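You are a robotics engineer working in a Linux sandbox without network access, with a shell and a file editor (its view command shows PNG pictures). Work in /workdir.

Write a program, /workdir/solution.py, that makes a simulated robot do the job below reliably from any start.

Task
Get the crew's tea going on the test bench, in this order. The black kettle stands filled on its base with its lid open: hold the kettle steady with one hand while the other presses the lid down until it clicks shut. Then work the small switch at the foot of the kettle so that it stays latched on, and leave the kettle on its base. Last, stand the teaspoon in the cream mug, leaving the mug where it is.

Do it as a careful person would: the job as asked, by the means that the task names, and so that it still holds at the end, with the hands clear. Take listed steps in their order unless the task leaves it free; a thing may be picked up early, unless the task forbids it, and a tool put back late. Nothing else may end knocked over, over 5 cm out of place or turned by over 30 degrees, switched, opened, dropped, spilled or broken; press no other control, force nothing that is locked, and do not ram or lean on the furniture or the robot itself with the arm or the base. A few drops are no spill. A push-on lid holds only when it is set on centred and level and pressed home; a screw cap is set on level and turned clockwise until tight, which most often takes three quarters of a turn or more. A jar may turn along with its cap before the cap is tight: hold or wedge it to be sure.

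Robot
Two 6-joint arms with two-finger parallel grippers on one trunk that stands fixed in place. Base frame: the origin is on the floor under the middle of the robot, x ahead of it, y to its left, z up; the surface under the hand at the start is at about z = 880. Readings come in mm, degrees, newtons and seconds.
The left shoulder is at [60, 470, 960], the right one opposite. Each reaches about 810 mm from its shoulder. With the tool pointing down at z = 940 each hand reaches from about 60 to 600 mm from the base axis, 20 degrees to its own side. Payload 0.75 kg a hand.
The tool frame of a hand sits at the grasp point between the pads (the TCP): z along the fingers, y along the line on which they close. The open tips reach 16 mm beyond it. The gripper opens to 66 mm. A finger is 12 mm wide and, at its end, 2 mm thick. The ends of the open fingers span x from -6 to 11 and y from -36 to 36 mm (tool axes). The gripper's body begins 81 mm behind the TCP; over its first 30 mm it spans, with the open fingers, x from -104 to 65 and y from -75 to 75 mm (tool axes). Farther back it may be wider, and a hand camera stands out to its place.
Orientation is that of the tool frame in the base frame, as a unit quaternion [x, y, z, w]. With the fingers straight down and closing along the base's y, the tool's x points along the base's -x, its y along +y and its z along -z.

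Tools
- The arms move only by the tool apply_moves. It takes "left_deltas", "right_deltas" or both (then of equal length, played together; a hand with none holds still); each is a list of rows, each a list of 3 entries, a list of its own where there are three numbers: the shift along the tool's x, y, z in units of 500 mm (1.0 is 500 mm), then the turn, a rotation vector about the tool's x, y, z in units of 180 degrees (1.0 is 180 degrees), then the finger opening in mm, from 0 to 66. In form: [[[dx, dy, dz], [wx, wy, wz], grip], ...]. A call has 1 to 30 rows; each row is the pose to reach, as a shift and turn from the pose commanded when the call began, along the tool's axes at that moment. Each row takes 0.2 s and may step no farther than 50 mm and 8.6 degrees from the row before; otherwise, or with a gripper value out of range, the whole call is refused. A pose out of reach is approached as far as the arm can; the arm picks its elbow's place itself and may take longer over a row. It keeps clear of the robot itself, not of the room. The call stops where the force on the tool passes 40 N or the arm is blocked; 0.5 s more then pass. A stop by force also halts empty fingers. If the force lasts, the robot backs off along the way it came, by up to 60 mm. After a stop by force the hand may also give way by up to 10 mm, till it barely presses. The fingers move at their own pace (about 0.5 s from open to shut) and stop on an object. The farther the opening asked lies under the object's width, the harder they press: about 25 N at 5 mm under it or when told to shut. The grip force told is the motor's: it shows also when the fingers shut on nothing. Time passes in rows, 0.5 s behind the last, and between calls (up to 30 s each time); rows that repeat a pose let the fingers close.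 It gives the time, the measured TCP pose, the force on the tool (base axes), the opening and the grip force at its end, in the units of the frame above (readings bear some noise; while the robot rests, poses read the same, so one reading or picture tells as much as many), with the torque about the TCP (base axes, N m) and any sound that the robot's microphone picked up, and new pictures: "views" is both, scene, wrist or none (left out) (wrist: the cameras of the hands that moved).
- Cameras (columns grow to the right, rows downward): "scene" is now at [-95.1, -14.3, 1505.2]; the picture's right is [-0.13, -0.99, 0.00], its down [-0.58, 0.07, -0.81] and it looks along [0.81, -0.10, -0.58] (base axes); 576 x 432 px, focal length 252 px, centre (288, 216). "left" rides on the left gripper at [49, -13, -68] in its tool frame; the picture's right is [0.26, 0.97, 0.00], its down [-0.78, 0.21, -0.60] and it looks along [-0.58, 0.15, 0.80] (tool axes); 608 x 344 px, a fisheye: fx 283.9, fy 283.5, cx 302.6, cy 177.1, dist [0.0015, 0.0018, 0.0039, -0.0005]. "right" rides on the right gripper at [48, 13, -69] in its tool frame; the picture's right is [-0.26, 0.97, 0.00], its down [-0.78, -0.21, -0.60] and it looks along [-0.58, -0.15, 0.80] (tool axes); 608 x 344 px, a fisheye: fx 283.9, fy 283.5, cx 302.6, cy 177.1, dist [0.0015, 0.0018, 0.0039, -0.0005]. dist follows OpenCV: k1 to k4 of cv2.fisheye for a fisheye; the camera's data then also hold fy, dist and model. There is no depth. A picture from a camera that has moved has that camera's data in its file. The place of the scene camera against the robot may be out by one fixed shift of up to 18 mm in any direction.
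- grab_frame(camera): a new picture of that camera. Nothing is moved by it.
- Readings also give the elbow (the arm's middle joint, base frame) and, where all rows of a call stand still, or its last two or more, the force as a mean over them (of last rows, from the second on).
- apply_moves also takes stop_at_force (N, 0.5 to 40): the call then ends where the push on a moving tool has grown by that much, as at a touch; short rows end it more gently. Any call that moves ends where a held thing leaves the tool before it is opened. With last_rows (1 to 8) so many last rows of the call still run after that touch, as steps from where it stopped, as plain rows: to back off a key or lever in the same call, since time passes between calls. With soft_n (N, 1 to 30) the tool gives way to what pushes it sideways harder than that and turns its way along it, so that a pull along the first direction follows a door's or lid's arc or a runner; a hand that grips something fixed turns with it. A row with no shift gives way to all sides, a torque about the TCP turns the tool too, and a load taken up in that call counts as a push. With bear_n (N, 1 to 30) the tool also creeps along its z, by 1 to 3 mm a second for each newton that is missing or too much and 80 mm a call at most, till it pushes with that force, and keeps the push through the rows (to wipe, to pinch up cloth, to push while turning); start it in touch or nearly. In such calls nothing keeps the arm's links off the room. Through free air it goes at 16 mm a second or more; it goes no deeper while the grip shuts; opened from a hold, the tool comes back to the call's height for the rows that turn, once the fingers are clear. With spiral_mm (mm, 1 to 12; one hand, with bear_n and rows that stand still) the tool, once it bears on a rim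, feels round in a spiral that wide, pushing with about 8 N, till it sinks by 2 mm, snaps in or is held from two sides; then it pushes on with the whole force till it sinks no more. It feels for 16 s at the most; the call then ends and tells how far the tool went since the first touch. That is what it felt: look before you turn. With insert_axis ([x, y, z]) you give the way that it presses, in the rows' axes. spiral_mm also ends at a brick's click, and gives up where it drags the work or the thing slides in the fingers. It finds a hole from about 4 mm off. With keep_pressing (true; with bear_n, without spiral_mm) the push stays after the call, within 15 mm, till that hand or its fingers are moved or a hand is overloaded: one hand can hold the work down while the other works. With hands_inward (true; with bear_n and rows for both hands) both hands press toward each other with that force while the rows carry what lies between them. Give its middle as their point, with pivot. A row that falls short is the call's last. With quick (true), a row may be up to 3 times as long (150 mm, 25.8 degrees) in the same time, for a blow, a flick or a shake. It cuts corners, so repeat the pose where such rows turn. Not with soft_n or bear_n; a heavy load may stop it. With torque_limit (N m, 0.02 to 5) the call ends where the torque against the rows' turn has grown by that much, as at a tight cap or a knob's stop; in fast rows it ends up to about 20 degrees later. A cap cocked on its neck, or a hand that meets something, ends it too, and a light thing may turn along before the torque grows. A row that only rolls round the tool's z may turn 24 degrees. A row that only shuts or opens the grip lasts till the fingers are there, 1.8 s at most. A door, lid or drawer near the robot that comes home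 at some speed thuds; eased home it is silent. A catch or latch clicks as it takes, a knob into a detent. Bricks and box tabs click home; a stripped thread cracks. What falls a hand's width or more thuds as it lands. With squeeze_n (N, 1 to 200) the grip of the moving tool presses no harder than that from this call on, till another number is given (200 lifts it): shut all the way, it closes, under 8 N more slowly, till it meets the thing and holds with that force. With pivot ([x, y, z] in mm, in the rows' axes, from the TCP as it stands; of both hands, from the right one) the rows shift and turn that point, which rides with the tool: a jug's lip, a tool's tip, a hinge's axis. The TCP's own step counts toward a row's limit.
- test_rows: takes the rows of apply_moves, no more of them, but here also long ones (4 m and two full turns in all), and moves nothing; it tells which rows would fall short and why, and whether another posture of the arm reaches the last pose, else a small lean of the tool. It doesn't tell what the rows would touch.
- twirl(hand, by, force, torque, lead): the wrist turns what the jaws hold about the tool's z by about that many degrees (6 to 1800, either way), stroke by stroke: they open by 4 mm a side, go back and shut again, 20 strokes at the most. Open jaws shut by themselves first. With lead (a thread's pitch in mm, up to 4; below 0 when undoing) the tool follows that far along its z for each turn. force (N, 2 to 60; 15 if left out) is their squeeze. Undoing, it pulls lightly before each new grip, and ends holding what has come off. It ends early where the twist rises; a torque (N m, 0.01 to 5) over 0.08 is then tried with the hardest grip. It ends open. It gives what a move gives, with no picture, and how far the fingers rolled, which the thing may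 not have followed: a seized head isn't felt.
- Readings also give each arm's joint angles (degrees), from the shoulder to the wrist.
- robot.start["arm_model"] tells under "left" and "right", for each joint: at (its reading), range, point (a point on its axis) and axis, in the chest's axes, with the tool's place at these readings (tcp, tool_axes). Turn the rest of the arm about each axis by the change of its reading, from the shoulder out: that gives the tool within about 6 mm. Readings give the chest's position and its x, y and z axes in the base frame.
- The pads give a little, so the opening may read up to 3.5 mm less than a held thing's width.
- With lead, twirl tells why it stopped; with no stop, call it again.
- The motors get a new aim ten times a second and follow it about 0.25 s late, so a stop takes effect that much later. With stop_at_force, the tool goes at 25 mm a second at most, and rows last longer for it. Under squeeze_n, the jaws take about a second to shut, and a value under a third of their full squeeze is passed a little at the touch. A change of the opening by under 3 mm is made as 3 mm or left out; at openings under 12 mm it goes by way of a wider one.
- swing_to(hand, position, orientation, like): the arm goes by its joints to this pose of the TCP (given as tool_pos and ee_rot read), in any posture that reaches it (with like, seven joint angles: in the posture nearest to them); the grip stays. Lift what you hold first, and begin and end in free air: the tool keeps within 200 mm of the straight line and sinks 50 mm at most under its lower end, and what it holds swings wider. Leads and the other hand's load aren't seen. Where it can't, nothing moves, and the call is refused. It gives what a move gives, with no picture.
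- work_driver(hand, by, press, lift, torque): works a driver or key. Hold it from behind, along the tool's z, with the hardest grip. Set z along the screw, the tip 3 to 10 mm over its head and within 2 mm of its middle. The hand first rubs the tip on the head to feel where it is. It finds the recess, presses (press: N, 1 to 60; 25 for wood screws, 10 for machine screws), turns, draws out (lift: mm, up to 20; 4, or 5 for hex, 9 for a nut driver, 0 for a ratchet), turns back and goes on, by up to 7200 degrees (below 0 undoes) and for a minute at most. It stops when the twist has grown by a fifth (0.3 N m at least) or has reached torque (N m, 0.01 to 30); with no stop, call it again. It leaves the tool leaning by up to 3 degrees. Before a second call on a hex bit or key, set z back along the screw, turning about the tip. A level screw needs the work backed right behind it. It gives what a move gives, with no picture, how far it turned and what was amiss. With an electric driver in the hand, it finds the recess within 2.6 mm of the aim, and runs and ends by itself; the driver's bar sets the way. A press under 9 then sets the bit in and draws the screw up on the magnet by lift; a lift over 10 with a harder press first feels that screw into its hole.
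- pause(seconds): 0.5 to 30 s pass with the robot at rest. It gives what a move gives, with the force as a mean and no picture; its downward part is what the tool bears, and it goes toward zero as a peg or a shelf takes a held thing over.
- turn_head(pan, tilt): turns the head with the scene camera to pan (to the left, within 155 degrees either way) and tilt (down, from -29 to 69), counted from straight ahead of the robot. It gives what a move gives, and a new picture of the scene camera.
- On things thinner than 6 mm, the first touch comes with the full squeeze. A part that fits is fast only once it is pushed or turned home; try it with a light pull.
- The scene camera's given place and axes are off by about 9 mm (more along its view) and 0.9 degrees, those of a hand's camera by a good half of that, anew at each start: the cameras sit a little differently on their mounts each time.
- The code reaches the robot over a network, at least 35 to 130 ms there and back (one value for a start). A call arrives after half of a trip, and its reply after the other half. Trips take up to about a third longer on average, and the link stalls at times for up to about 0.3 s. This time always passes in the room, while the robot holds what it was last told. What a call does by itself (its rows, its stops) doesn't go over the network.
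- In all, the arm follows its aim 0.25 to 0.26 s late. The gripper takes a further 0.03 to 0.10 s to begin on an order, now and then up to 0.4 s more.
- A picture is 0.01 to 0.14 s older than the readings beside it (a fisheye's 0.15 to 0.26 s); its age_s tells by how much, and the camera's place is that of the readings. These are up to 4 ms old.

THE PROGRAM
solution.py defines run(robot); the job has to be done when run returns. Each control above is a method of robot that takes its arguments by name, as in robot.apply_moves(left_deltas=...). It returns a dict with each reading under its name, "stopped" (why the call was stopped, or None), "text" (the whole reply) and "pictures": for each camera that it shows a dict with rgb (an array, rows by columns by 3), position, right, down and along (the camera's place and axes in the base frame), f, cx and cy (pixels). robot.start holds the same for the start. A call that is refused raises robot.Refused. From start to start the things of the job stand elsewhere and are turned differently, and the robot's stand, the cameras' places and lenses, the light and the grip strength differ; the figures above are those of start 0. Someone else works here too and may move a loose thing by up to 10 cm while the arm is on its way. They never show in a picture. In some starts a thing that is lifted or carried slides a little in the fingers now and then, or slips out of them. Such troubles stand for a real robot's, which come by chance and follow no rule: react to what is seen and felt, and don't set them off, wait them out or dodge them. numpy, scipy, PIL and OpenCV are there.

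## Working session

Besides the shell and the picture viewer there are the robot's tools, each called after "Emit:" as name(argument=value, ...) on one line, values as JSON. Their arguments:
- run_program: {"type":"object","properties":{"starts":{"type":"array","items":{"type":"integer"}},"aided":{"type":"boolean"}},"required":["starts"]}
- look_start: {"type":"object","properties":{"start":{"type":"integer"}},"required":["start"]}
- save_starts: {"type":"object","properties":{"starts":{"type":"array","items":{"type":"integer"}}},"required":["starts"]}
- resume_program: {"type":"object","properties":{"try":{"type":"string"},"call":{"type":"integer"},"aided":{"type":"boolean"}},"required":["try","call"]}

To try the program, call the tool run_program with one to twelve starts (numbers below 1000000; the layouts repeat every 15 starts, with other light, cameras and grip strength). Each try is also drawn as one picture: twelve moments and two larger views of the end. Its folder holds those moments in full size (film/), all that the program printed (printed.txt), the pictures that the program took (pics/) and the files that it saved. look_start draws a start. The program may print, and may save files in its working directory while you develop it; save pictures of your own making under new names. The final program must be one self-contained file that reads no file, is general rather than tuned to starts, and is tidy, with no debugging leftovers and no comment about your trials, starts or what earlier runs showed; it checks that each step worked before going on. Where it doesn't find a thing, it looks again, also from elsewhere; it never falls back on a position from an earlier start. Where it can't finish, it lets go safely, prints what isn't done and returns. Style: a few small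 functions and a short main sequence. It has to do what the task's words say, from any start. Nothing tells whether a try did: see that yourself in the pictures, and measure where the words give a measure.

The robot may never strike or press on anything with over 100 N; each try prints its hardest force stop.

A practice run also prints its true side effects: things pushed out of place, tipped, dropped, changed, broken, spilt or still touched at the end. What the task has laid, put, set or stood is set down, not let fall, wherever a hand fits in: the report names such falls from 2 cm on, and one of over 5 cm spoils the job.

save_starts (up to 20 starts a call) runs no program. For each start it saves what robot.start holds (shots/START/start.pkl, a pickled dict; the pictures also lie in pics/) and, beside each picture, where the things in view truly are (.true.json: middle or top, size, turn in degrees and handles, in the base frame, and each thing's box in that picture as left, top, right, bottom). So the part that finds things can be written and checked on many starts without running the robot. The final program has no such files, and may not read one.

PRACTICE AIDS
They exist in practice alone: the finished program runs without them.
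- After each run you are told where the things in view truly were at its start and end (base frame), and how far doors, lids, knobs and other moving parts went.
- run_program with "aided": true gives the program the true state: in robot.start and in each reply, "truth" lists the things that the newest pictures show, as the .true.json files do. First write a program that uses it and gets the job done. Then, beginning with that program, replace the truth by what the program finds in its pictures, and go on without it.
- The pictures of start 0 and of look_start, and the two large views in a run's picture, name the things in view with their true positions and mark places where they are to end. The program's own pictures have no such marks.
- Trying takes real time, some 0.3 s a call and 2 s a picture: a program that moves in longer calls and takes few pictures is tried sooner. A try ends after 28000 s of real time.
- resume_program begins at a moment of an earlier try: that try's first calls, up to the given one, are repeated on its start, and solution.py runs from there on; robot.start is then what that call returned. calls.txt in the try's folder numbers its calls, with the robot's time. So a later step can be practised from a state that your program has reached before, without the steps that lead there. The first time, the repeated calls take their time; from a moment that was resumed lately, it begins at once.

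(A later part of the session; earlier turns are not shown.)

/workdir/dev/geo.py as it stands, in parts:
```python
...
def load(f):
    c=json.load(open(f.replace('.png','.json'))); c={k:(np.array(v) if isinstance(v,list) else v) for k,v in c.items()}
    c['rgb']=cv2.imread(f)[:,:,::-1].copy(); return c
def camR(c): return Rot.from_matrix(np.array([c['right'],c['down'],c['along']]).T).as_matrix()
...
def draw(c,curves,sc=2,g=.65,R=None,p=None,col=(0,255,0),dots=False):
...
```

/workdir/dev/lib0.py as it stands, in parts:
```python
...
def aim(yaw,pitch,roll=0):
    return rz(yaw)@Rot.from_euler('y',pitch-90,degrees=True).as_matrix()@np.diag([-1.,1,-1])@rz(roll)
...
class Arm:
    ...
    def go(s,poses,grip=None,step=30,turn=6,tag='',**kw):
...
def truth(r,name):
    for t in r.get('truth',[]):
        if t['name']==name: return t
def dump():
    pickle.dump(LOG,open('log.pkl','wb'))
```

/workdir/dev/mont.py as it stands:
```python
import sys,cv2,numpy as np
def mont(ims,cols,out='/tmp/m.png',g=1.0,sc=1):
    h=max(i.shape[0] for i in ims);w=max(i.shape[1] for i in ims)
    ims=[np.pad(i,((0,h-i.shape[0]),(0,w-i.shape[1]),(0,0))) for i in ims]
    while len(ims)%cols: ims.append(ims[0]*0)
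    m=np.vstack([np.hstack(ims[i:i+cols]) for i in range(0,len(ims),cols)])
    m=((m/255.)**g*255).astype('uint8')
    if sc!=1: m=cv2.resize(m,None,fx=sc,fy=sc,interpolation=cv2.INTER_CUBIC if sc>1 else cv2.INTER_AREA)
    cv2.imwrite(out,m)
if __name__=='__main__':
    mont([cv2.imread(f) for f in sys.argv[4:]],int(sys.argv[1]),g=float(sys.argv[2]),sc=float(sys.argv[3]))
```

View /tmp/m.png

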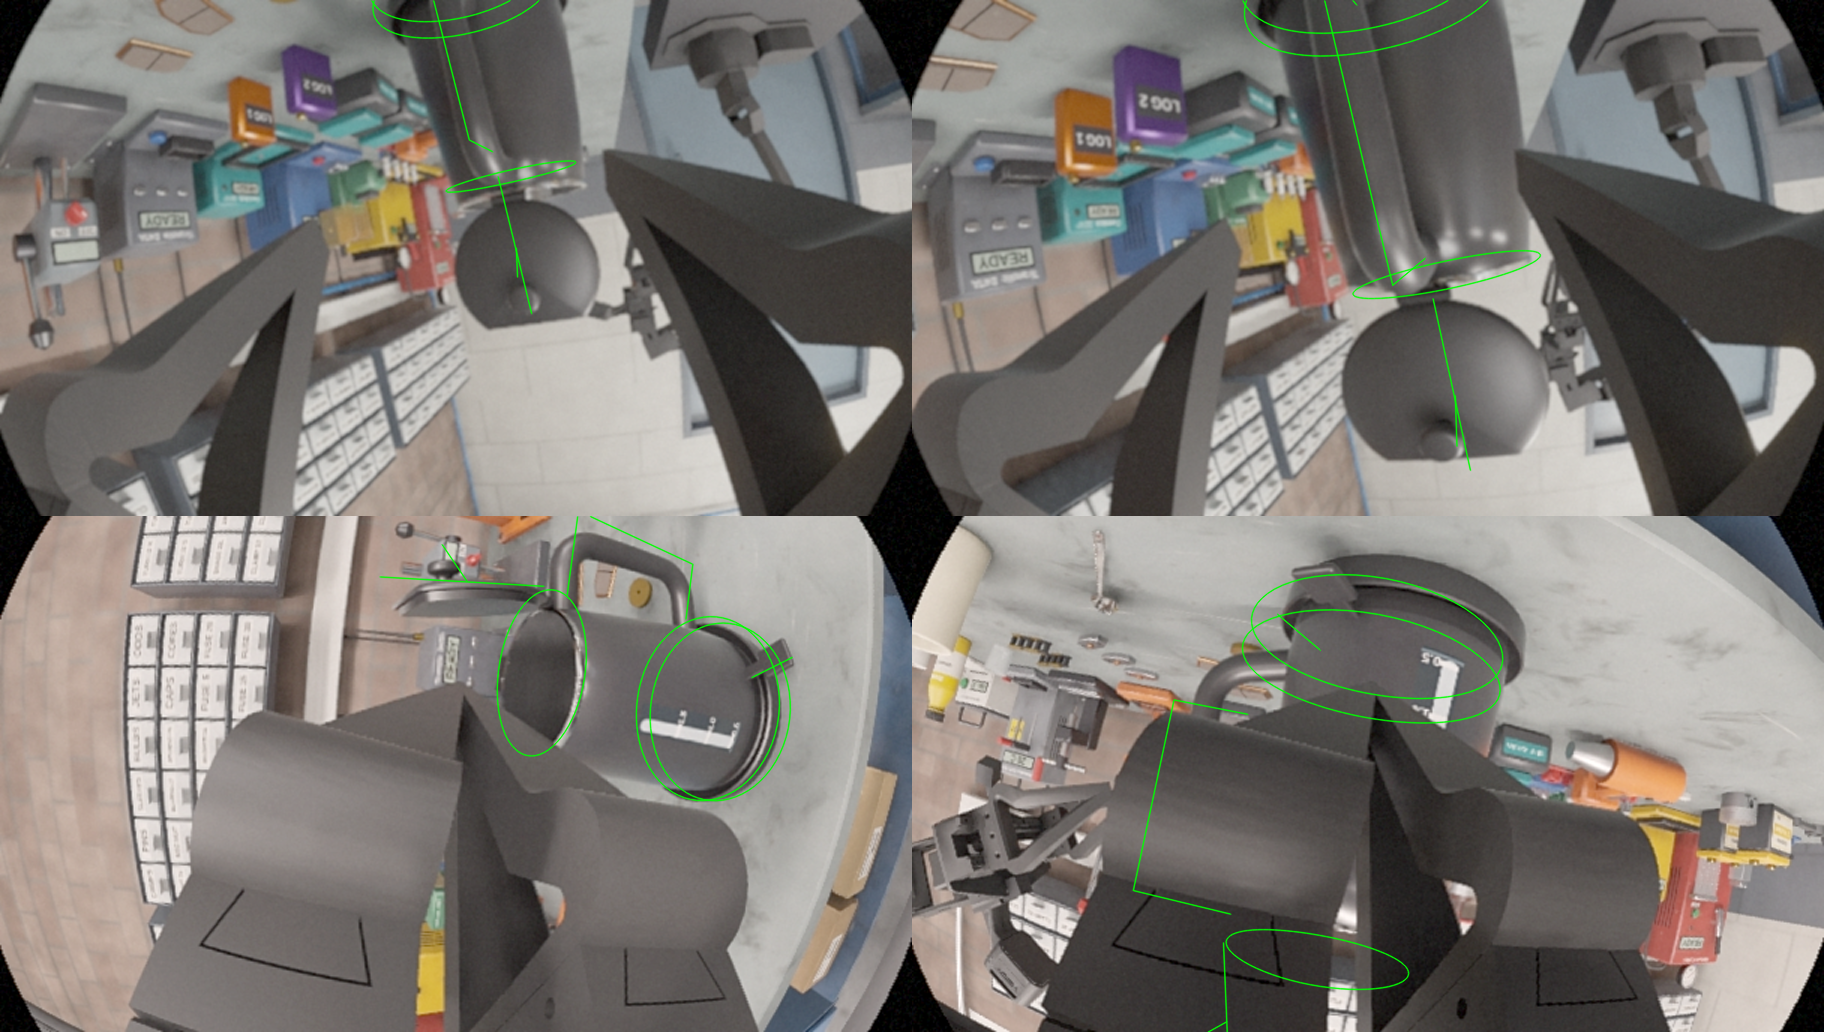

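```bash
cd /workdir/dev && cat > e2.py <<'E'
def lidpt(k,th,s=78,t=10,u=-30):
    a=np.radians(th)
    return k+np.array([u,-62+s*np.cos(a)-t*np.sin(a),1095+s*np.sin(a)+t*np.cos(a)])
def st(r):
    print('   ',[(t['name'],t.get('now'),t['centre'],t.get('yaw'),t.get('tilt')) for t in r.get('truth',[]) if t['name'].startswith('kettle')])
def run(robot):
    L,R=Arm(robot,'left'),Arm(robot,'right')
    k=np.array(truth(robot.start,'kettle lid')['pivot'])+[0,62,0]; k[2]=0
    Rh=aim(80,40,180)
    h=k+[0,-127,1045]
    R.go([([330,-350,1200],aim(40,60,100))])
    r=R.go([(h-Rh[:,2]*150,Rh)],views='both',tag='pre')
    r=R.go([(h-Rh[:,2]*70,Rh)],views='both',tag='pre2')
    r=R.go([(h,Rh)],views='both',tag='at',step=10); st(r)
    r=R.go([(h,Rh)],views='both',tag='shut',grip=0); st(r); print(r['text'])
    R0=aim(-15,20)
    def tip(p,Rr): return (p-16*Rr[:,2],Rr)
    r=L.go([tip(k+[-130,0,1220],R0)],tag='l0',grip=0)
    r=L.go([tip(lidpt(k,82,t=45,u=-110),R0)],views='both',tag='l1')
    r=L.go([tip(lidpt(k,82,t=45),R0)],views='both',tag='l2',step=15); st(r)
    for th,pi in((82,20),(60,28),(40,36)):
        r=L.go([tip(lidpt(k,th),aim(-15,pi))],views='scene',tag=f'th{th}',step=10); st(r)
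    r=L.go([tip(lidpt(k,70,t=20),aim(-15,25))],views='scene',tag='back',step=10); st(r)
    for th,pi in((40,36),(25,44),(12,50),(6,50),(0,50),(-4,50),(-8,50)):
        r=L.go([tip(lidpt(k,th),aim(-15,pi))],views='scene' if th<20 else None,tag=f'th{th}',step=8); st(r)
        if 'click' in r['text']: print(r['text']); break
    r=L.go([tip(lidpt(k,0,t=70),aim(-15,50))],views='both',tag='up'); st(r)
    r=R.go([(h,Rh)],tag='open',grip=66)
    r=R.go([(h-Rh[:,2]*120,Rh)],views='both',tag='out',step=15); st(r)
    dump()
E
cat lib0.py e2.py > ../solution.py
```

```text
(no output)
```

Emit:
run_program(starts=[0], aided=true)

```text
start 0: the program ran to its end; ended at 35 s after 22 calls; force stops 0; side effects: none; picture: runs/003_start0/film.png
truly, at the start (base frame, mm): kettle middle [420.0, 69.0, 994.0], turned -90.0 degrees; kettle lid middle [421.0, 47.0, 1152.0], turned to 81.7 degrees (shut 0.0, open 82.0); kettle switch middle [323.0, 45.0, 918.0], turned to 0.0 degrees (shut 0.0, open 14.0); teaspoon middle [413.0, -152.0, 887.0], turned -23.0 degrees; mug middle [367.0, -311.0, 927.0], turned -53.0 degrees; heat gun middle [599.0, 414.0, 908.0], turned -90.0 degrees; lid middle [660.0, -630.0, 1023.0], turned -90.0 degrees; chain link middle [614.0, -431.0, 890.0], turned to 0.0 degrees (shut -50.0, open 50.0); chain link middle [617.0, -415.0, 890.0], turned to -0.0 degrees (shut -50.0, open 50.0); chain offcut middle [622.0, -392.0, 890.0], turned -101.0 degrees; piston middle [560.0, 700.0, 902.0], turned -90.0 degrees; chain link middle [626.0, -369.0, 890.0], turned to -0.0 degrees (shut -50.0, open 50.0); brake fluid bottle middle [660.0, -630.0, 954.0], turned -90.0 degrees
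truly, at the end (base frame, mm): kettle middle [419.0, 70.0, 994.0], turned -91.0 degrees; kettle lid middle [420.0, 98.0, 1095.0], turned to -0.0 degrees (shut 0.0, open 82.0); kettle switch middle [322.0, 48.0, 918.0], turned to 0.0 degrees (shut 0.0, open 14.0); teaspoon middle [413.0, -152.0, 887.0], turned -23.0 degrees; mug middle [367.0, -311.0, 927.0], turned -53.0 degrees; ride height shim middle [545.0, -40.0, 883.0], turned -90.0 degrees; kettle base middle [420.0, 101.0, 891.0], turned -90.0 degrees; used brake pad middle [621.0, -80.0, 883.0], turned -102.0 degrees; fairing fastener middle [590.0, -264.0, 886.0], turned -62.0 degrees; data logger middle [610.0, 70.0, 919.0], turned -82.0 degrees; fairing fastener middle [650.0, -252.0, 886.0], turned -76.0 degrees; brake pad middle [701.0, -70.0, 884.0], turned -85.0 degrees; tool battery pack middle [630.0, 190.0, 911.0], turned -95.0 degrees; data logger middle [700.0, 70.0, 919.0], turned -90.0 degrees; fairing fastener middle [710.0, -240.0, 886.0], turned -90.0 degrees; chain offcut middle [622.0, -392.0, 890.0], turned -101.0 degrees
truly, parts that move: kettle lid turns from 0 (shut) to 82 (open) degrees: 81.7 at the start, -0 to 81.8 on the way, -0 at the end; kettle switch turns from 0 (shut) to 14 (open) degrees: 0 at the start, 0 to 0 on the way, 0 at the end; chain link turns from -50 (shut) to 50 (open) degrees: 0 at the start, 0 to 0 on the way, 0 at the end; chain link turns from -50 (shut) to 50 (open) degrees: -0 at the start, -0 to -0 on the way, -0 at the end; chain link turns from -50 (shut) to 50 (open) degrees: -0 at the start, -0 to -0 on the way, -0 at the end
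.6] rot=[ 1.6  0.6 -0.3] f=[  7.2 -14.2   8.5] w=0.0 q=[ 58.9   4.4   0.   82.3 -29.2  66.6  48.4] stop=None {}
    [('kettle', None, [419.0, 70.0, 994.0], -91.0, 0), ('kettle lid', -0.0, [420.0, 98.0, 1095.0], None, None), ('kettle switch', 0.0, [322.0, 48.0, 918.0], None, None), ('kettle base', None, [420.0, 100.0, 891.0], -90.0, 0)]
th0 t=27.8 left p=[ 380.   114.1 1111.4] p-cmd=[-0.1 -4.6 -5.9] rot=[ 1.3  0.2 -0.5] f=[  7.7 -16.2  11.7] w=0.0 q=[ 58.8   4.    0.   84.  -29.6  64.9  49.2] stop=None {}
    [('kettle', None, [419.0, 70.0, 994.0], -91.0, 0), ('kettle lid', -0.0, [420.0, 98.0, 1095.0], None, None), ('kettle switch', 0.0, [322.0, 48.0, 918.0], None, None), ('kettle base', None, [420.0, 100.0, 891.0], -90.0, 0)]
th-4 t=28.6 left p=[ 380.   114.5 1111.2] p-cmd=[-0.1 -4.7 -0.6] rot=[ 0.6 -0.4 -0.5] f=[  7.4 -15.4  15.2] w=0.0 q=[ 58.8   3.4   0.   85.  -30.   63.8  49.8] stop=None {}
    [('kettle', None, [419.0, 70.0, 994.0], -91.0, 0), ('kettle lid', -0.0, [420.0, 98.0, 1095.0], None, None), ('kettle switch', 0.0, [322.0, 48.0, 918.0], None, None), ('kettle base', None, [420.0, 100.0, 891.0], -90.0, 0)]
th-8 t=29.4 left p=[ 379.9  114.8 1111.3] p-cmd=[-0.2 -4.5  5. ] rot=[ 0.  -0.9 -0.5] f=[  7.2 -16.   16.8] w=0.0 q=[ 58.8   2.9   0.   86.  -30.5  62.6  50.5] stop=None {}
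    [('kettle', None, [419.0, 70.0, 994.0], -91.0, 0), ('kettle lid', -0.0, [420.0, 98.0, 1095.0], None, None), ('kettle switch', 0.0, [322.0, 48.0, 918.0], None, None), ('kettle base', None, [420.0, 100.0, 891.0], -90.0, 0)]
up t=30.6 left p=[ 378.1  119.5 1174.2] p-cmd=[-2.   0.8 -3.1] rot=[ 0.8 -0.1 -0.1] f=[ -9.4  14.7 -12.3] w=0.0 q=[ 58.7   4.4   0.   71.6 -27.8  75.1  43.5] stop=None {}
    [('kettle', None, [419.0, 70.0, 994.0], -91.0, 0), ('kettle lid', -0.0, [420.0, 98.0, 1095.0], None, None), ('kettle switch', 0.0, [322.0, 48.0, 918.0], None, None), ('kettle base', None, [420.0, 100.0, 891.0], -90.0, 0)]
open t=32.4 right p=[ 420.4  -29.7 1041.9] p-cmd=[ 0.4 -2.7 -3.1] rot=[-0.9 -0.2 -0.1] f=[-2.2 -1.4 -1.5] w=65.5 q=[ 41.2  17.7   0.   82.8  41.3  45.5 120.4] stop=None {}
out t=34.8 right p=[ 408. -114. 1109.] p-cmd=[  4.    3.5 -13.1] rot=[-1.1  1.  -0. ] f=[13.6 10.7  2.5] w=65.5 q=[ 32.7   4.9   0.   87.6  41.2  57.9 119.9] stop=None {}
    [('kettle', None, [419.0, 70.0, 994.0], -91.0, 0), ('kettle lid', -0.0, [420.0, 98.0, 1095.0], None, None), ('kettle switch', 0.0, [322.0, 48.0, 918.0], None, None), ('kettle base', None, [420.0, 101.0, 891.0], -90.0, 0)]
```

```bash
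cd /workdir/runs/003_start0; grep -v '^left_\|^right_' printed.txt | sed "s/, None, None//g; s/('kettle switch.*//" | cut -c1-210 | head -60; python3 -c "
import pickle
L=pickle.load(open('log.pkl','rb'))
ks=set()
for r in L: ks|=set(r)
print(ks)
for r in L:
    x=[l for l in r['text'].split('\n') if not l.startswith(('left','right','chest','head','clock'))]
    if x: print(r['clock'],x)
print([r['right_gripper_force'] for r in L])
"; ls pics | grep png | tr '\n' ' '
```

```text
 t=3.0 right p=[ 332.8 -349.3 1195.8] p-cmd=[ 2.8  0.7 -4.2] rot=[-0.6  0.9  0.2] f=[10.4  1.  10.4] w=66.0 q=[ 16.2 -24.5   0.   92.3  11.5  85.6  77.9] stop=None {}
pre t=5.6 right p=[ 399.1 -144.9 1138.9] p-cmd=[-0.9 -4.7 -2.5] rot=[-1.2 -0.5  0.1] f=[-10.4  -6.   -5.3] w=66.0 q=[ 29.6  -0.2   0.   88.3  40.6  62.4 119.4] stop=None {}
pre2 t=6.8 right p=[ 409.7  -84.6 1086.6] p-cmd=[-1.  -4.8 -3.4] rot=[-0.9  0.1  0.2] f=[-12.1  -9.9  -3. ] w=66.0 q=[ 36.2   8.4   0.   87.4  41.2  52.6 119.6] stop=None {}
at t=8.7 right p=[ 418.2  -30.8 1042.1] p-cmd=[-1.8 -3.8 -2.9] rot=[-1.1  0.1  0.2] f=[-11.  -11.2  -1.8] w=66.0 q=[ 41.2  17.4   0.   83.2  41.4  45.7 120.1] stop=None {}
    [('kettle', None, [420.0, 69.0, 994.0], -90.0, 0), ('kettle lid', 81.7, [421.0, 47.0, 1152.0]), 
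shut t=9.9 right p=[ 419.4  -30.6 1042.4] p-cmd=[-0.6 -3.6 -2.6] rot=[-0.8 -0.  -0.2] f=[ -9.5 -10.3  -0.4] w=22.9 q=[ 41.2  17.5   0.   83.1  41.4  45.4 120.4] stop=None {}
    [('kettle', None, [419.0, 69.0, 994.0], -91.0, 0), ('kettle lid', 81.8, [419.0, 47.0, 1152.0]), 
clock: 9.9
right joints allow a turn about the tool's z of: [50.0, -290.0]
chest position: [0.0, -0.2, 960.2]
chest axes: [[1.0, 0.0, 0.0], [0.0, 1.0, 0.0001], [0.0, -0.0001, 1.0]]
head pan, tilt: [-7.3, 35.5]
l0 t=13.0 left p=[ 274.7  106.4 1219.8] p-cmd=[-0.8  2.5 -5.7] rot=[1.1 0.2 0.4] f=[-1.  13.1 -9.4] w=0.0 q=[ 84.   -7.4   0.   92.8 -66.9  72.9  77. ] stop=None {}
l1 t=14.4 left p=[ 294.     9.9 1178. ] p-cmd=[-1.5  1.7 -6. ] rot=[ 1.2 -0.2  0.1] f=[-3.7 17.1 -8. ] w=0.0 q=[ 82.8  11.2   0.   78.  -68.1  70.   80.1] stop=None {}
l2 t=16.2 left p=[ 373.8    8.4 1178.7] p-cmd=[-1.7  0.2 -5.3] rot=[ 0.9 -0.2  0.2] f=[-7.3 18.5 -8.3] w=0.0 q=[ 72.3  15.1   0.   72.3 -65.4  61.2  74.2] stop=None {}
    [('kettle', None, [419.0, 69.0, 994.0], -91.0, 0), ('kettle lid', 81.8, [419.0, 48.0, 1152.0]), 
th82 t=17.5 left p=[ 375.    33.4 1161.7] p-cmd=[ -0.5  -9.4 -17.4] rot=[2.1 0.5 0. ] f=[  5.7 -20.1   5. ] w=0.0 q=[ 71.   10.6   0.   81.5 -66.5  58.5  76.8] stop=None {}
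    [('kettle', None, [419.0, 69.0, 994.0], -91.0, 0), ('kettle lid', 81.8, [419.0, 48.0, 1152.0]), 
th60 t=18.7 left p=[ 377.3   62.3 1160.4] p-cmd=[  0.9  -9.7 -14.7] rot=[ 1.9  0.2 -0.2] f=[  7.1 -18.2   4.8] w=0.0 q=[ 68.    6.5   0.   82.5 -55.4  59.3  67.6] stop=None {}
    [('kettle', None, [419.0, 70.0, 994.0], -91.0, 0), ('kettle lid', 36.0, [420.0, 87.0, 1129.0]), 
th40 t=20.1 left p=[ 378.    86.7 1147.9] p-cmd=[  0.5  -8.  -14.3] rot=[ 2.1  0.3 -0.4] f=[  4.1 -10.4  -0.3] w=0.0 q=[ 64.7   4.3   0.   83.3 -44.9  61.3  59.4] stop=None {'heard': 'click'}
    [('kettle', None, [419.0, 70.0, 994.0], -91.0, 0), ('kettle lid', -0.0, [420.0, 98.0, 1095.0]), 
back t=21.6 left p=[ 374.7   51.6 1177.7] p-cmd=[-1.3  2.  -4.2] rot=[ 1.   0.3 -0. ] f=[-6.2 17.  -6.9] w=0.0 q=[ 69.4   7.7   0.   79.5 -58.2  60.2  69.2] stop=None {}
    [('kettle', None, [419.0, 70.0, 994.0], -91.0, 0), ('kettle lid', -0.0, [420.0, 98.0, 1095.0]), 
th40 t=23.6 left p=[ 379.2   85.6 1148.4] p-cmd=[  1.7  -9.1 -13.8] rot=[1.5 0.5 0. ] f=[  7.4 -17.9   4.3] w=0.0 q=[ 64.6   4.4   0.   82.9 -44.8  61.2  59.8] stop=None {}
    [('kettle', None, [419.0, 70.0, 994.0], -91.0, 0), ('kettle lid', -0.0, [420.0, 98.0, 1095.0]), 
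th25 t=24.8 left p=[ 379.2  102.  1133. ] p-cmd=[  0.3  -5.4 -15.1] rot=[ 2.   0.6 -0.2] f=[ -1.    2.9 -10.7] w=0.0 q=[ 61.5   4.3   0.   81.9 -35.4  64.9  52.5] stop=None {}
    [('kettle', None, [419.0, 70.0, 994.0], -91.0, 0), ('kettle lid', -0.0, [420.0, 98.0, 1095.0]), 
th12 t=25.9 left p=[ 379.4  113.1 1124.3] p-cmd=[-0.7 -1.8 -9. ] rot=[ 1.5  0.2 -0.2] f=[-5.8  8.4 -9.8] w=0.0 q=[ 59.1   4.4   0.   81.  -29.3  67.6  48. ] stop=None {}
    [('kettle', None, [419.0, 70.0, 994.0], -91.0, 0), ('kettle lid', -0.0, [420.0, 98.0, 1095.0]), 
th6 t=26.9 left p=[ 379.7  113.9 1116.8] p-cmd=[-0.4 -3.3 -8.6] rot=[ 1.6  0.6 -0.3] f=[  7.2 -14.2   8.5] w=0.0 q=[ 58.9   4.4   0.   82.3 -29.2  66.6  48.4] stop=None {}
    [('kettle', None, [419.0, 70.0, 994.0], -91.0, 0), ('kettle lid', -0.0, [420.0, 98.0, 1095.0]), 
th0 t=27.8 left p=[ 380.   114.1 1111.4] p-cmd=[-0.1 -4.6 -5.9] rot=[ 1.3  0.2 -0.5] f=[  7.7 -16.2  11.7] w=0.0 q=[ 58.8   4.    0.   84.  -29.6  64.9  49.2] stop=None {}
    [('kettle', None, [419.0, 70.0, 994.0], -91.0, 0), ('kettle lid', -0.0, [420.0, 98.0, 1095.0]), 
th-4 t=28.6 left p=[ 380.   114.5 1111.2] p-cmd=[-0.1 -4.7 -0.6] rot=[ 0.6 -0.4 -0.5] f=[  7.4 -15.4  15.2] w=0.0 q=[ 58.8   3.4   0.   85.  -30.   63.8  49.8] stop=None {}
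    [('kettle', None, [419.0, 70.0, 994.0], -91.0, 0), ('kettle lid', -0.0, [420.0, 98.0, 1095.0]), 
th-8 t=29.4 left p=[ 379.9  114.8 1111.3] p-cmd=[-0.2 -4.5  5. ] rot=[ 0.  -0.9 -0.5] f=[  7.2 -16.   16.8] w=0.0 q=[ 58.8   2.9   0.   86.  -30.5  62.6  50.5] stop=None {}
    [('kettle', None, [419.0, 70.0, 994.0], -91.0, 0), ('kettle lid', -0.0, [420.0, 98.0, 1095.0]), 
up t=30.6 left p=[ 378.1  119.5 1174.2] p-cmd=[-2.   0.8 -3.1] rot=[ 0.8 -0.1 -0.1] f=[ -9.4  14.7 -12.3] w=0.0 q=[ 58.7   4.4   0.   71.6 -27.8  75.1  43.5] stop=None {}
    [('kettle', None, [419.0, 70.0, 994.0], -91.0, 0), ('kettle lid', -0.0, [420.0, 98.0, 1095.0]), 
open t=32.4 right p=[ 420.4  -29.7 1041.9] p-cmd=[ 0.4 -2.7 -3.1] rot=[-0.9 -0.2 -0.1] f=[-2.2 -1.4 -1.5] w=65.5 q=[ 41.2  17.7   0.   82.8  41.3  45.5 120.4] stop=None {}
out t=34.8 right p=[ 408. -114. 1109.] p-cmd=[  4.    3.5 -13.1] rot=[-1.1  1.  -0. ] f=[13.6 10.7  2.5] w=65.5 q=[ 32.7   4.9   0.   87.6  41.2  57.9 119.9] stop=None {}
    [('kettle', None, [419.0, 70.0, 994.0], -91.0, 0), ('kettle lid', -0.0, [420.0, 98.0, 1095.0]), 
{'left_grip_width', 'text', 'arm_model', "right joints allow a turn about the tool's z of", 'right_ee_rot', 'left_gripper_force', 'head pan, tilt', 'right_mean force', 'chest position', 'chest axes', 'left_mean force', 'left_joint angles', 'left_tool_pos', 'left_ee_rot', 'stopped', 'left_elbow', 'pictures', 'heard', 'right_grip_width', 'right_gripper_force', 'right_ft_torque', 'right_joint angles', 'truth', 'right_tool_pos', 'clock', "left joints allow a turn about the tool's z of", 'right_elbow', 'left_contact_force', 'left_ft_torque', 'right_contact_force'}
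20.1 ['heard: click']
[0.0, 0.0, 0.0, 0.1, 0.1, 0.1, 25.2, 24.8, 24.9, 24.4, 25.7, 25.3, 25.0, 25.1, 24.5, 24.8, 24.4, 25.1, 25.3, 24.8, 25.7, 25.0, 0.1, 0.1]
000_left.png 000_right.png 000_scene.png 002_right.png 002_scene.png 003_right.png 003_scene.png 004_right.png 004_scene.png 005_right.png 005_scene.png 007_left.png 007_scene.png 008_left.png 008_scene.png 009_scene.png 010_scene.png 011_scene.png 012_scene.png 015_scene.png 016_scene.png 017_scene.png 018_scene.png 019_scene.png 020_left.png 020_scene.png 022_right.png 022_scene.png 
```

```bash
cd /workdir/runs/003_start0/pics; python3 - <<'E'
import cv2,sys
sys.path.insert(0,'/workdir/dev')
from mont import mont
ims=[cv2.imread(f'{n}.png') for n in('002_right','003_right','005_right','007_left','008_left','020_left')]
ims+=[cv2.resize(cv2.imread(f'{n}_scene.png')[130:245,130:332],None,fx=3,fy=3,interpolation=cv2.INTER_CUBIC) for n in('008','009','010','011','017','022')]
mont(ims,3,g=.65)
E
```

```text
(no output)
```

View /tmp/m.png

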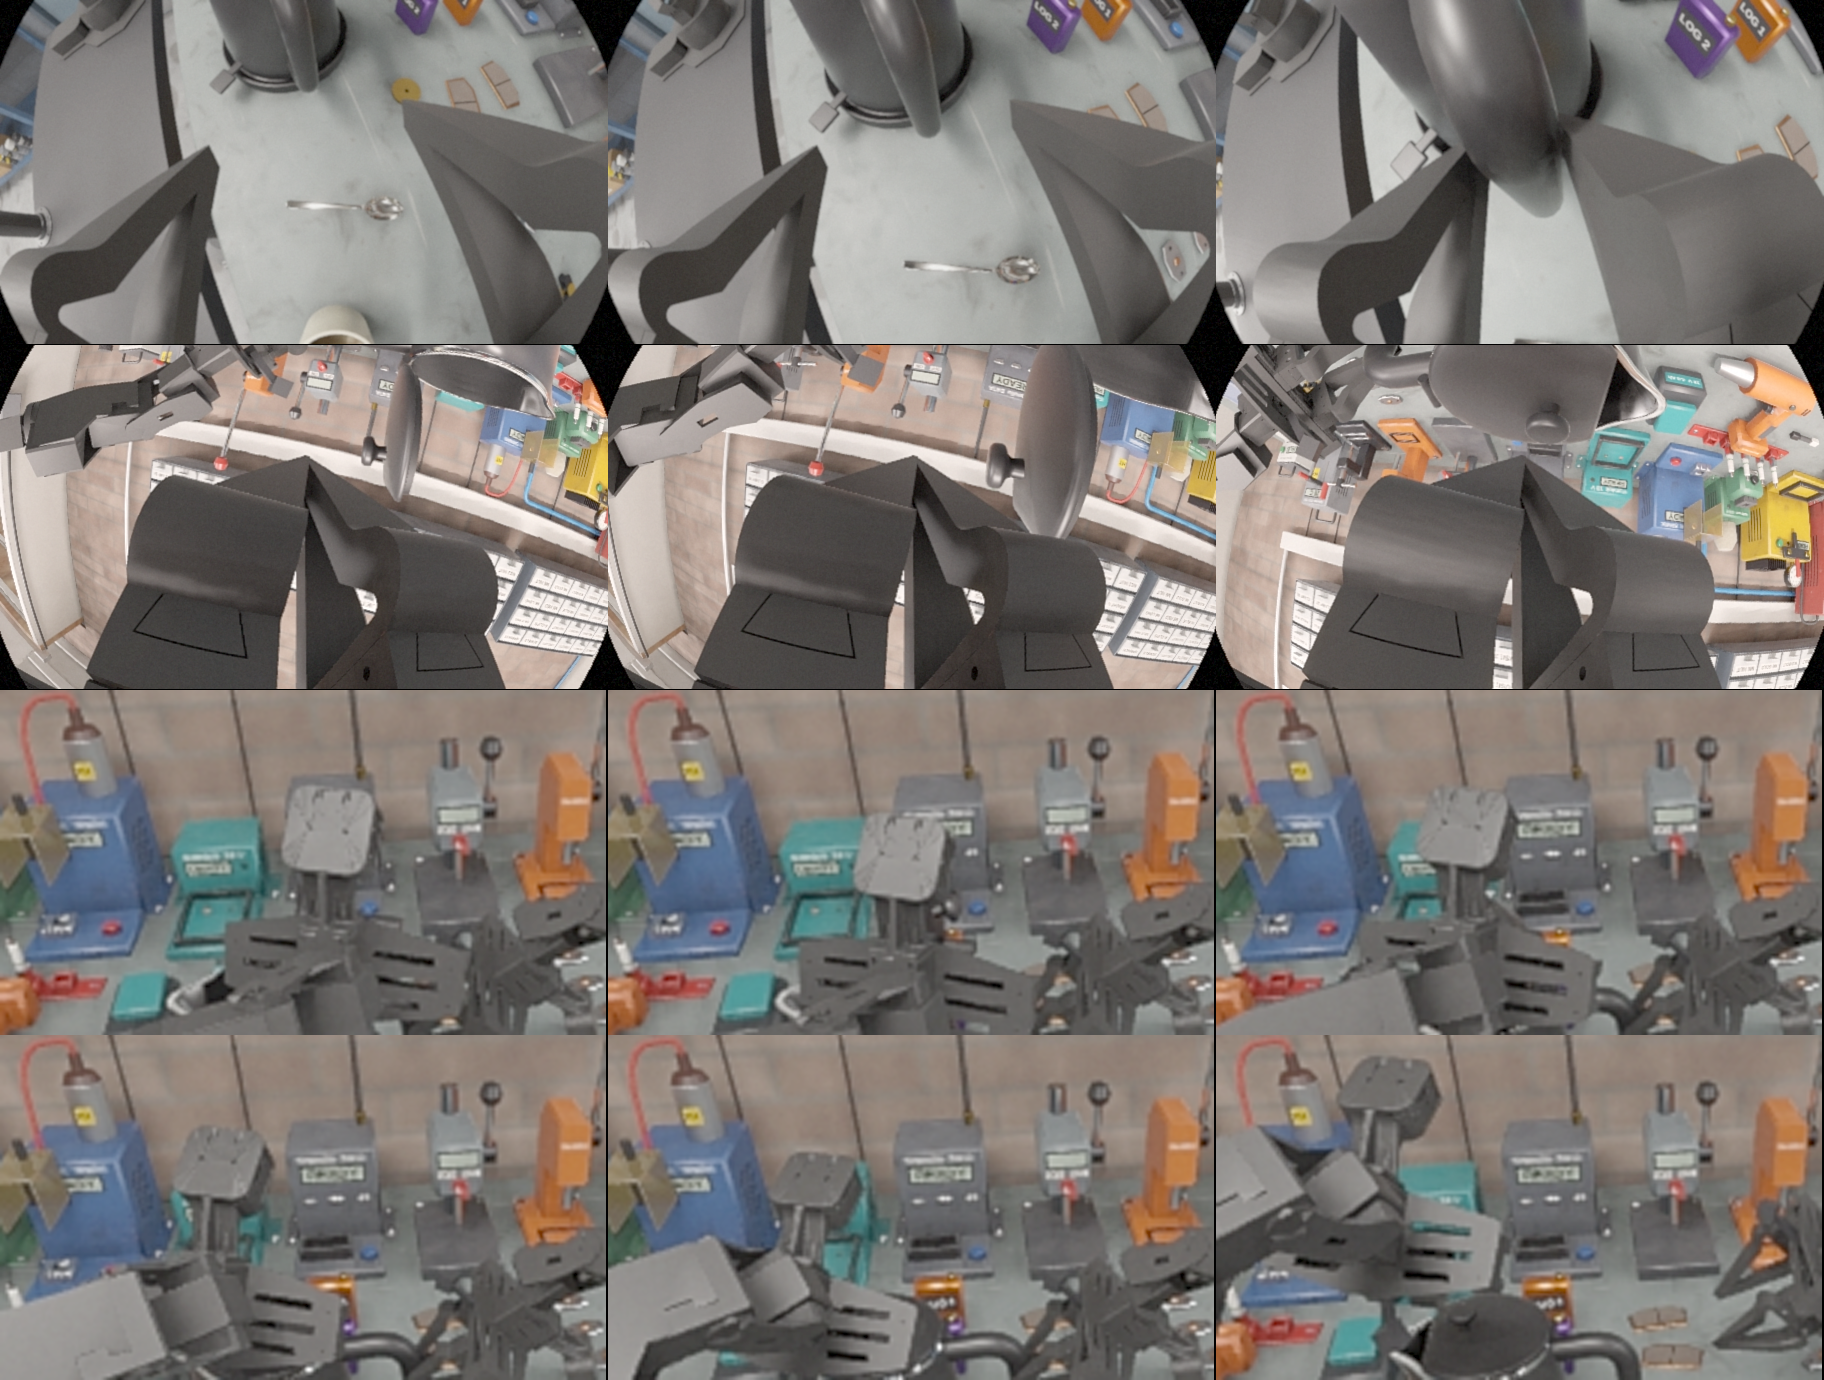

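```bash
cd /workdir/dev && cat > e3.py <<'E'
def ang(r):
    t=truth(r,'kettle lid'); return t and t['now']
def run(robot):
    L=Arm(robot,'left')
    p=L.cp.copy()
    for d in list(range(28,70,4)):
        r=L.go([(p+[0,d,4],L.cR)],views='wrist',tag=f'd{d}',step=10,grip=0); print('   lid',ang(r))
        if ang(r)<79:
            for i in range(5):
                r=robot.grab_frame(camera='left'); print('     ',ang(r),r['text'])
            r=robot.pause(seconds=2); print(r.get('heard'),r['clock'])
            r=robot.grab_frame(camera='left'); print('     ',ang(r))
            if ang(r)<10: break
E
cat lib0.py e3.py > ../solution.py
```

```text
(no output)
```

Emit:
resume_program(try="003_start0", call=8, aided=true)

```text
start 0: the program ran to its end; ended at 29 s after 23 calls; force stops 0; side effects: kettle is still touched; picture: runs/004_start0/film.png
truly, at the start (base frame, mm): kettle middle [420.0, 69.0, 994.0], turned -90.0 degrees; kettle lid middle [421.0, 47.0, 1152.0], turned to 81.7 degrees (shut 0.0, open 82.0); kettle switch middle [323.0, 45.0, 918.0], turned to 0.0 degrees (shut 0.0, open 14.0); teaspoon middle [413.0, -152.0, 887.0], turned -23.0 degrees; mug middle [367.0, -311.0, 927.0], turned -53.0 degrees; heat gun middle [599.0, 414.0, 908.0], turned -90.0 degrees; lid middle [660.0, -630.0, 1023.0], turned -90.0 degrees; chain link middle [614.0, -431.0, 890.0], turned to 0.0 degrees (shut -50.0, open 50.0); chain link middle [617.0, -415.0, 890.0], turned to -0.0 degrees (shut -50.0, open 50.0); chain offcut middle [622.0, -392.0, 890.0], turned -101.0 degrees; piston middle [560.0, 700.0, 902.0], turned -90.0 degrees; chain link middle [626.0, -369.0, 890.0], turned to -0.0 degrees (shut -50.0, open 50.0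); brake fluid bottle middle [660.0, -630.0, 954.0], turned -90.0 degrees
truly, at the end (base frame, mm): kettle middle [419.0, 70.0, 994.0], turned -91.0 degrees; kettle lid middle [420.0, 98.0, 1095.0], turned to -0.0 degrees (shut 0.0, open 82.0); kettle switch middle [322.0, 48.0, 918.0], turned to 0.0 degrees (shut 0.0, open 14.0); teaspoon middle [413.0, -152.0, 887.0], turned -23.0 degrees; mug middle [367.0, -311.0, 927.0], turned -53.0 degrees; kettle base middle [420.0, 100.0, 891.0], turned -90.0 degrees; ride height shim middle [545.0, -40.0, 883.0], turned -90.0 degrees; data logger middle [610.0, 70.0, 919.0], turned -82.0 degrees; used brake pad middle [621.0, -80.0, 883.0], turned -102.0 degrees; data logger middle [700.0, 70.0, 919.0], turned -90.0 degrees; brake pad middle [701.0, -70.0, 884.0], turned -85.0 degrees; tool battery pack middle [630.0, 190.0, 911.0], turned -95.0 degrees; fairing fastener middle [590.0, -264.0, 886.0], turned -62.0 degrees; fairing fastener middle [650.0, -252.0, 886.0], turned -76.0 degrees; fairing fastener middle [710.0, -240.0, 886.0], turned -90.0 degrees; tool battery pack middle [630.0, 290.0, 911.0], turned -86.0 degrees
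truly, parts that move: kettle lid turns from 0 (shut) to 82 (open) degrees: 81.7 at the start, -0 to 81.8 on the way, -0 at the end; kettle switch turns from 0 (shut) to 14 (open) degrees: 0 at the start, 0 to 0 on the way, 0 at the end; chain link turns from -50 (shut) to 50 (open) degrees: 0 at the start, 0 to 0 on the way, 0 at the end; chain link turns from -50 (shut) to 50 (open) degrees: -0 at the start, -0 to -0 on the way, -0 at the end; chain link turns from -50 (shut) to 50 (open) degrees: -0 at the start, -0 to -0 on the way, -0 at the end; chain link turns from -50 (shut) to 50 (open) degrees: -0 at the start, -0 to -0 on the way, -0 at the end; gauge power switch turns from 0 (shut) to 90 (open) degrees: 0 at the start, 0 to 0 on the way, 0 at the end; download button slides from 0 (shut) to 4 (open) mm: -0 at the start, -0 to -0 on the way, -0 at the end
d28 t=17.4 left p=[ 376.2   26.9 1169.2] p-cmd=[  2.3  -9.7 -13.4] rot=[ 1.3  0.7 -0.1] f=[  4.7 -21.4   6.3] w=0.0 q=[ 71.2  11.9   0.   78.2 -65.5  59.6  74.8] stop=None {}
   lid 81.8
d32 t=18.1 left p=[ 376.2   30.6 1169.5] p-cmd=[  2.3 -10.  -13.1] rot=[1.3 0.6 0. ] f=[  6.5 -21.5   7. ] w=0.0 q=[ 71.1  11.2   0.   79.2 -65.6  59.3  75. ] stop=None {}
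   lid 81.8
d36 t=18.9 left p=[ 375.9   34.5 1169.8] p-cmd=[  2.  -10.1 -12.8] rot=[ 1.4  0.7 -0.2] f=[  5.6 -21.3   6.6] w=0.0 q=[ 70.9  10.4   0.   80.2 -65.7  59.   75.1] stop=None {}
   lid 81.8
d40 t=19.7 left p=[ 375.9   39.  1170.2] p-cmd=[  2.   -9.6 -12.4] rot=[ 1.3  0.5 -0.1] f=[  6.4 -21.4   5.7] w=0.0 q=[ 70.7   9.6   0.   81.2 -65.8  58.7  75.3] stop=None {}
   lid 81.8
d44 t=20.4 left p=[ 376.1   43.5 1170.4] p-cmd=[  2.2  -9.1 -12.2] rot=[ 1.2  0.5 -0. ] f=[  4.8 -19.6   7. ] w=0.0 q=[ 70.5   8.7   0.   82.4 -65.9  58.4  75.5] stop=None {}
   lid 81.8
d48 t=21.2 left p=[ 376.5   47.8 1170.5] p-cmd=[  2.6  -8.8 -12.1] rot=[ 1.2  0.5 -0. ] f=[  5.5 -19.6   6.4] w=0.0 q=[ 70.2   7.9   0.   83.4 -66.   58.1  75.8] stop=None {}
   lid 81.8
d52 t=22.0 left p=[ 376.5   51.4 1170.5] p-cmd=[  2.6  -9.2 -12.1] rot=[ 1.2  0.7 -0. ] f=[  5.3 -21.8   5.7] w=0.0 q=[ 70.    7.3   0.   84.2 -66.   57.8  75.8] stop=None {}
   lid 80.5
d56 t=22.7 left p=[ 376.4   56.3 1171.5] p-cmd=[  2.5  -8.3 -11.1] rot=[ 1.1  0.6 -0.1] f=[  5.3 -18.8   5.9] w=0.0 q=[ 69.8   6.3   0.   85.3 -66.   57.5  75.9] stop=None {}
   lid 77.0
      77.0 taken
      77.0 taken
      77.0 taken
      77.0 taken
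      77.0 taken
None 25.6
      76.7
d60 t=26.4 left p=[ 376.4   60.1 1171. ] p-cmd=[  2.5  -8.5 -11.6] rot=[ 1.1  0.6 -0.1] f=[  5.7 -20.1   6.9] w=0.0 q=[ 69.6   5.7   0.   86.3 -66.2  57.2  76.2] stop=None {}
   lid 74.4
      74.3 taken
      74.3 taken
      74.3 taken
      74.3 taken
      74.3 taken
click 29.3
      -0.0
```

```bash
cd /workdir/dev; cat > o2.py <<'E'
from geo import *
from mont import mont
ims=[]
for s in (0,3,6,9):
  d=pickle.load(open(f'../shots/{s}/start.pkl','rb'))
  for h in('left','right'):
    c=d['pictures'][h]; p=np.array(d[h+'_tool_pos']);R=Rot.from_quat(d[h+'_ee_rot']).as_matrix()
    print(s,h,(c['position']-p)@R,np.round(R.T@camR(c),3).T.round(2).tolist(),c['f'],c['cx'],c['cy'],c['dist']*1000)
    cur=[p+np.array([[6,y,-20],[6,y,16],[-6,y,16],[-6,y,-20]])@R.T for y in(-33,33)]
    ims.append(draw(c,cur,3)[180:700,480:1380])
mont(ims,2)
E
python3 o2.py
```

```text
0 left [ 48.3 -12.7 -67.8] [[0.26, 0.97, 0.0], [-0.78, 0.21, -0.6], [-0.58, 0.15, 0.8]] 283.9 302.6 177.1 [ 1.5  1.8  3.9 -0.5]
0 right [ 48.4  12.  -68.9] [[-0.26, 0.97, -0.0], [-0.78, -0.21, -0.6], [-0.58, -0.15, 0.8]] 283.9 302.6 177.1 [ 1.5  1.8  3.9 -0.5]
3 left [ 48.2 -12.4 -69. ] [[0.26, 0.97, -0.0], [-0.78, 0.2, -0.6], [-0.58, 0.15, 0.8]] 283.9 302.6 177.1 [ 1.5  1.8  3.9 -0.5]
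3 right [ 47.4  12.8 -69.2] [[-0.26, 0.97, -0.0], [-0.78, -0.21, -0.6], [-0.58, -0.15, 0.8]] 283.9 302.6 177.1 [ 1.5  1.8  3.9 -0.5]
6 left [ 47.5 -12.9 -68.9] [[0.26, 0.97, -0.0], [-0.78, 0.2, -0.6], [-0.58, 0.15, 0.8]] 283.9 302.6 177.1 [ 1.5  1.8  3.9 -0.5]
6 right [ 48.7  12.7 -68.9] [[-0.26, 0.97, -0.0], [-0.78, -0.21, -0.6], [-0.58, -0.15, 0.8]] 283.9 302.6 177.1 [ 1.5  1.8  3.9 -0.5]
9 left [ 47.2 -12.8 -68.8] [[0.26, 0.97, -0.0], [-0.78, 0.2, -0.6], [-0.58, 0.15, 0.8]] 283.9 302.6 177.1 [ 1.5  1.8  3.9 -0.5]
9 right [ 48.9  12.3 -68.8] [[-0.26, 0.97, -0.0], [-0.78, -0.2, -0.6], [-0.58, -0.15, 0.8]] 283.9 302.6 177.1 [ 1.5  1.8  3.9 -0.5]
```

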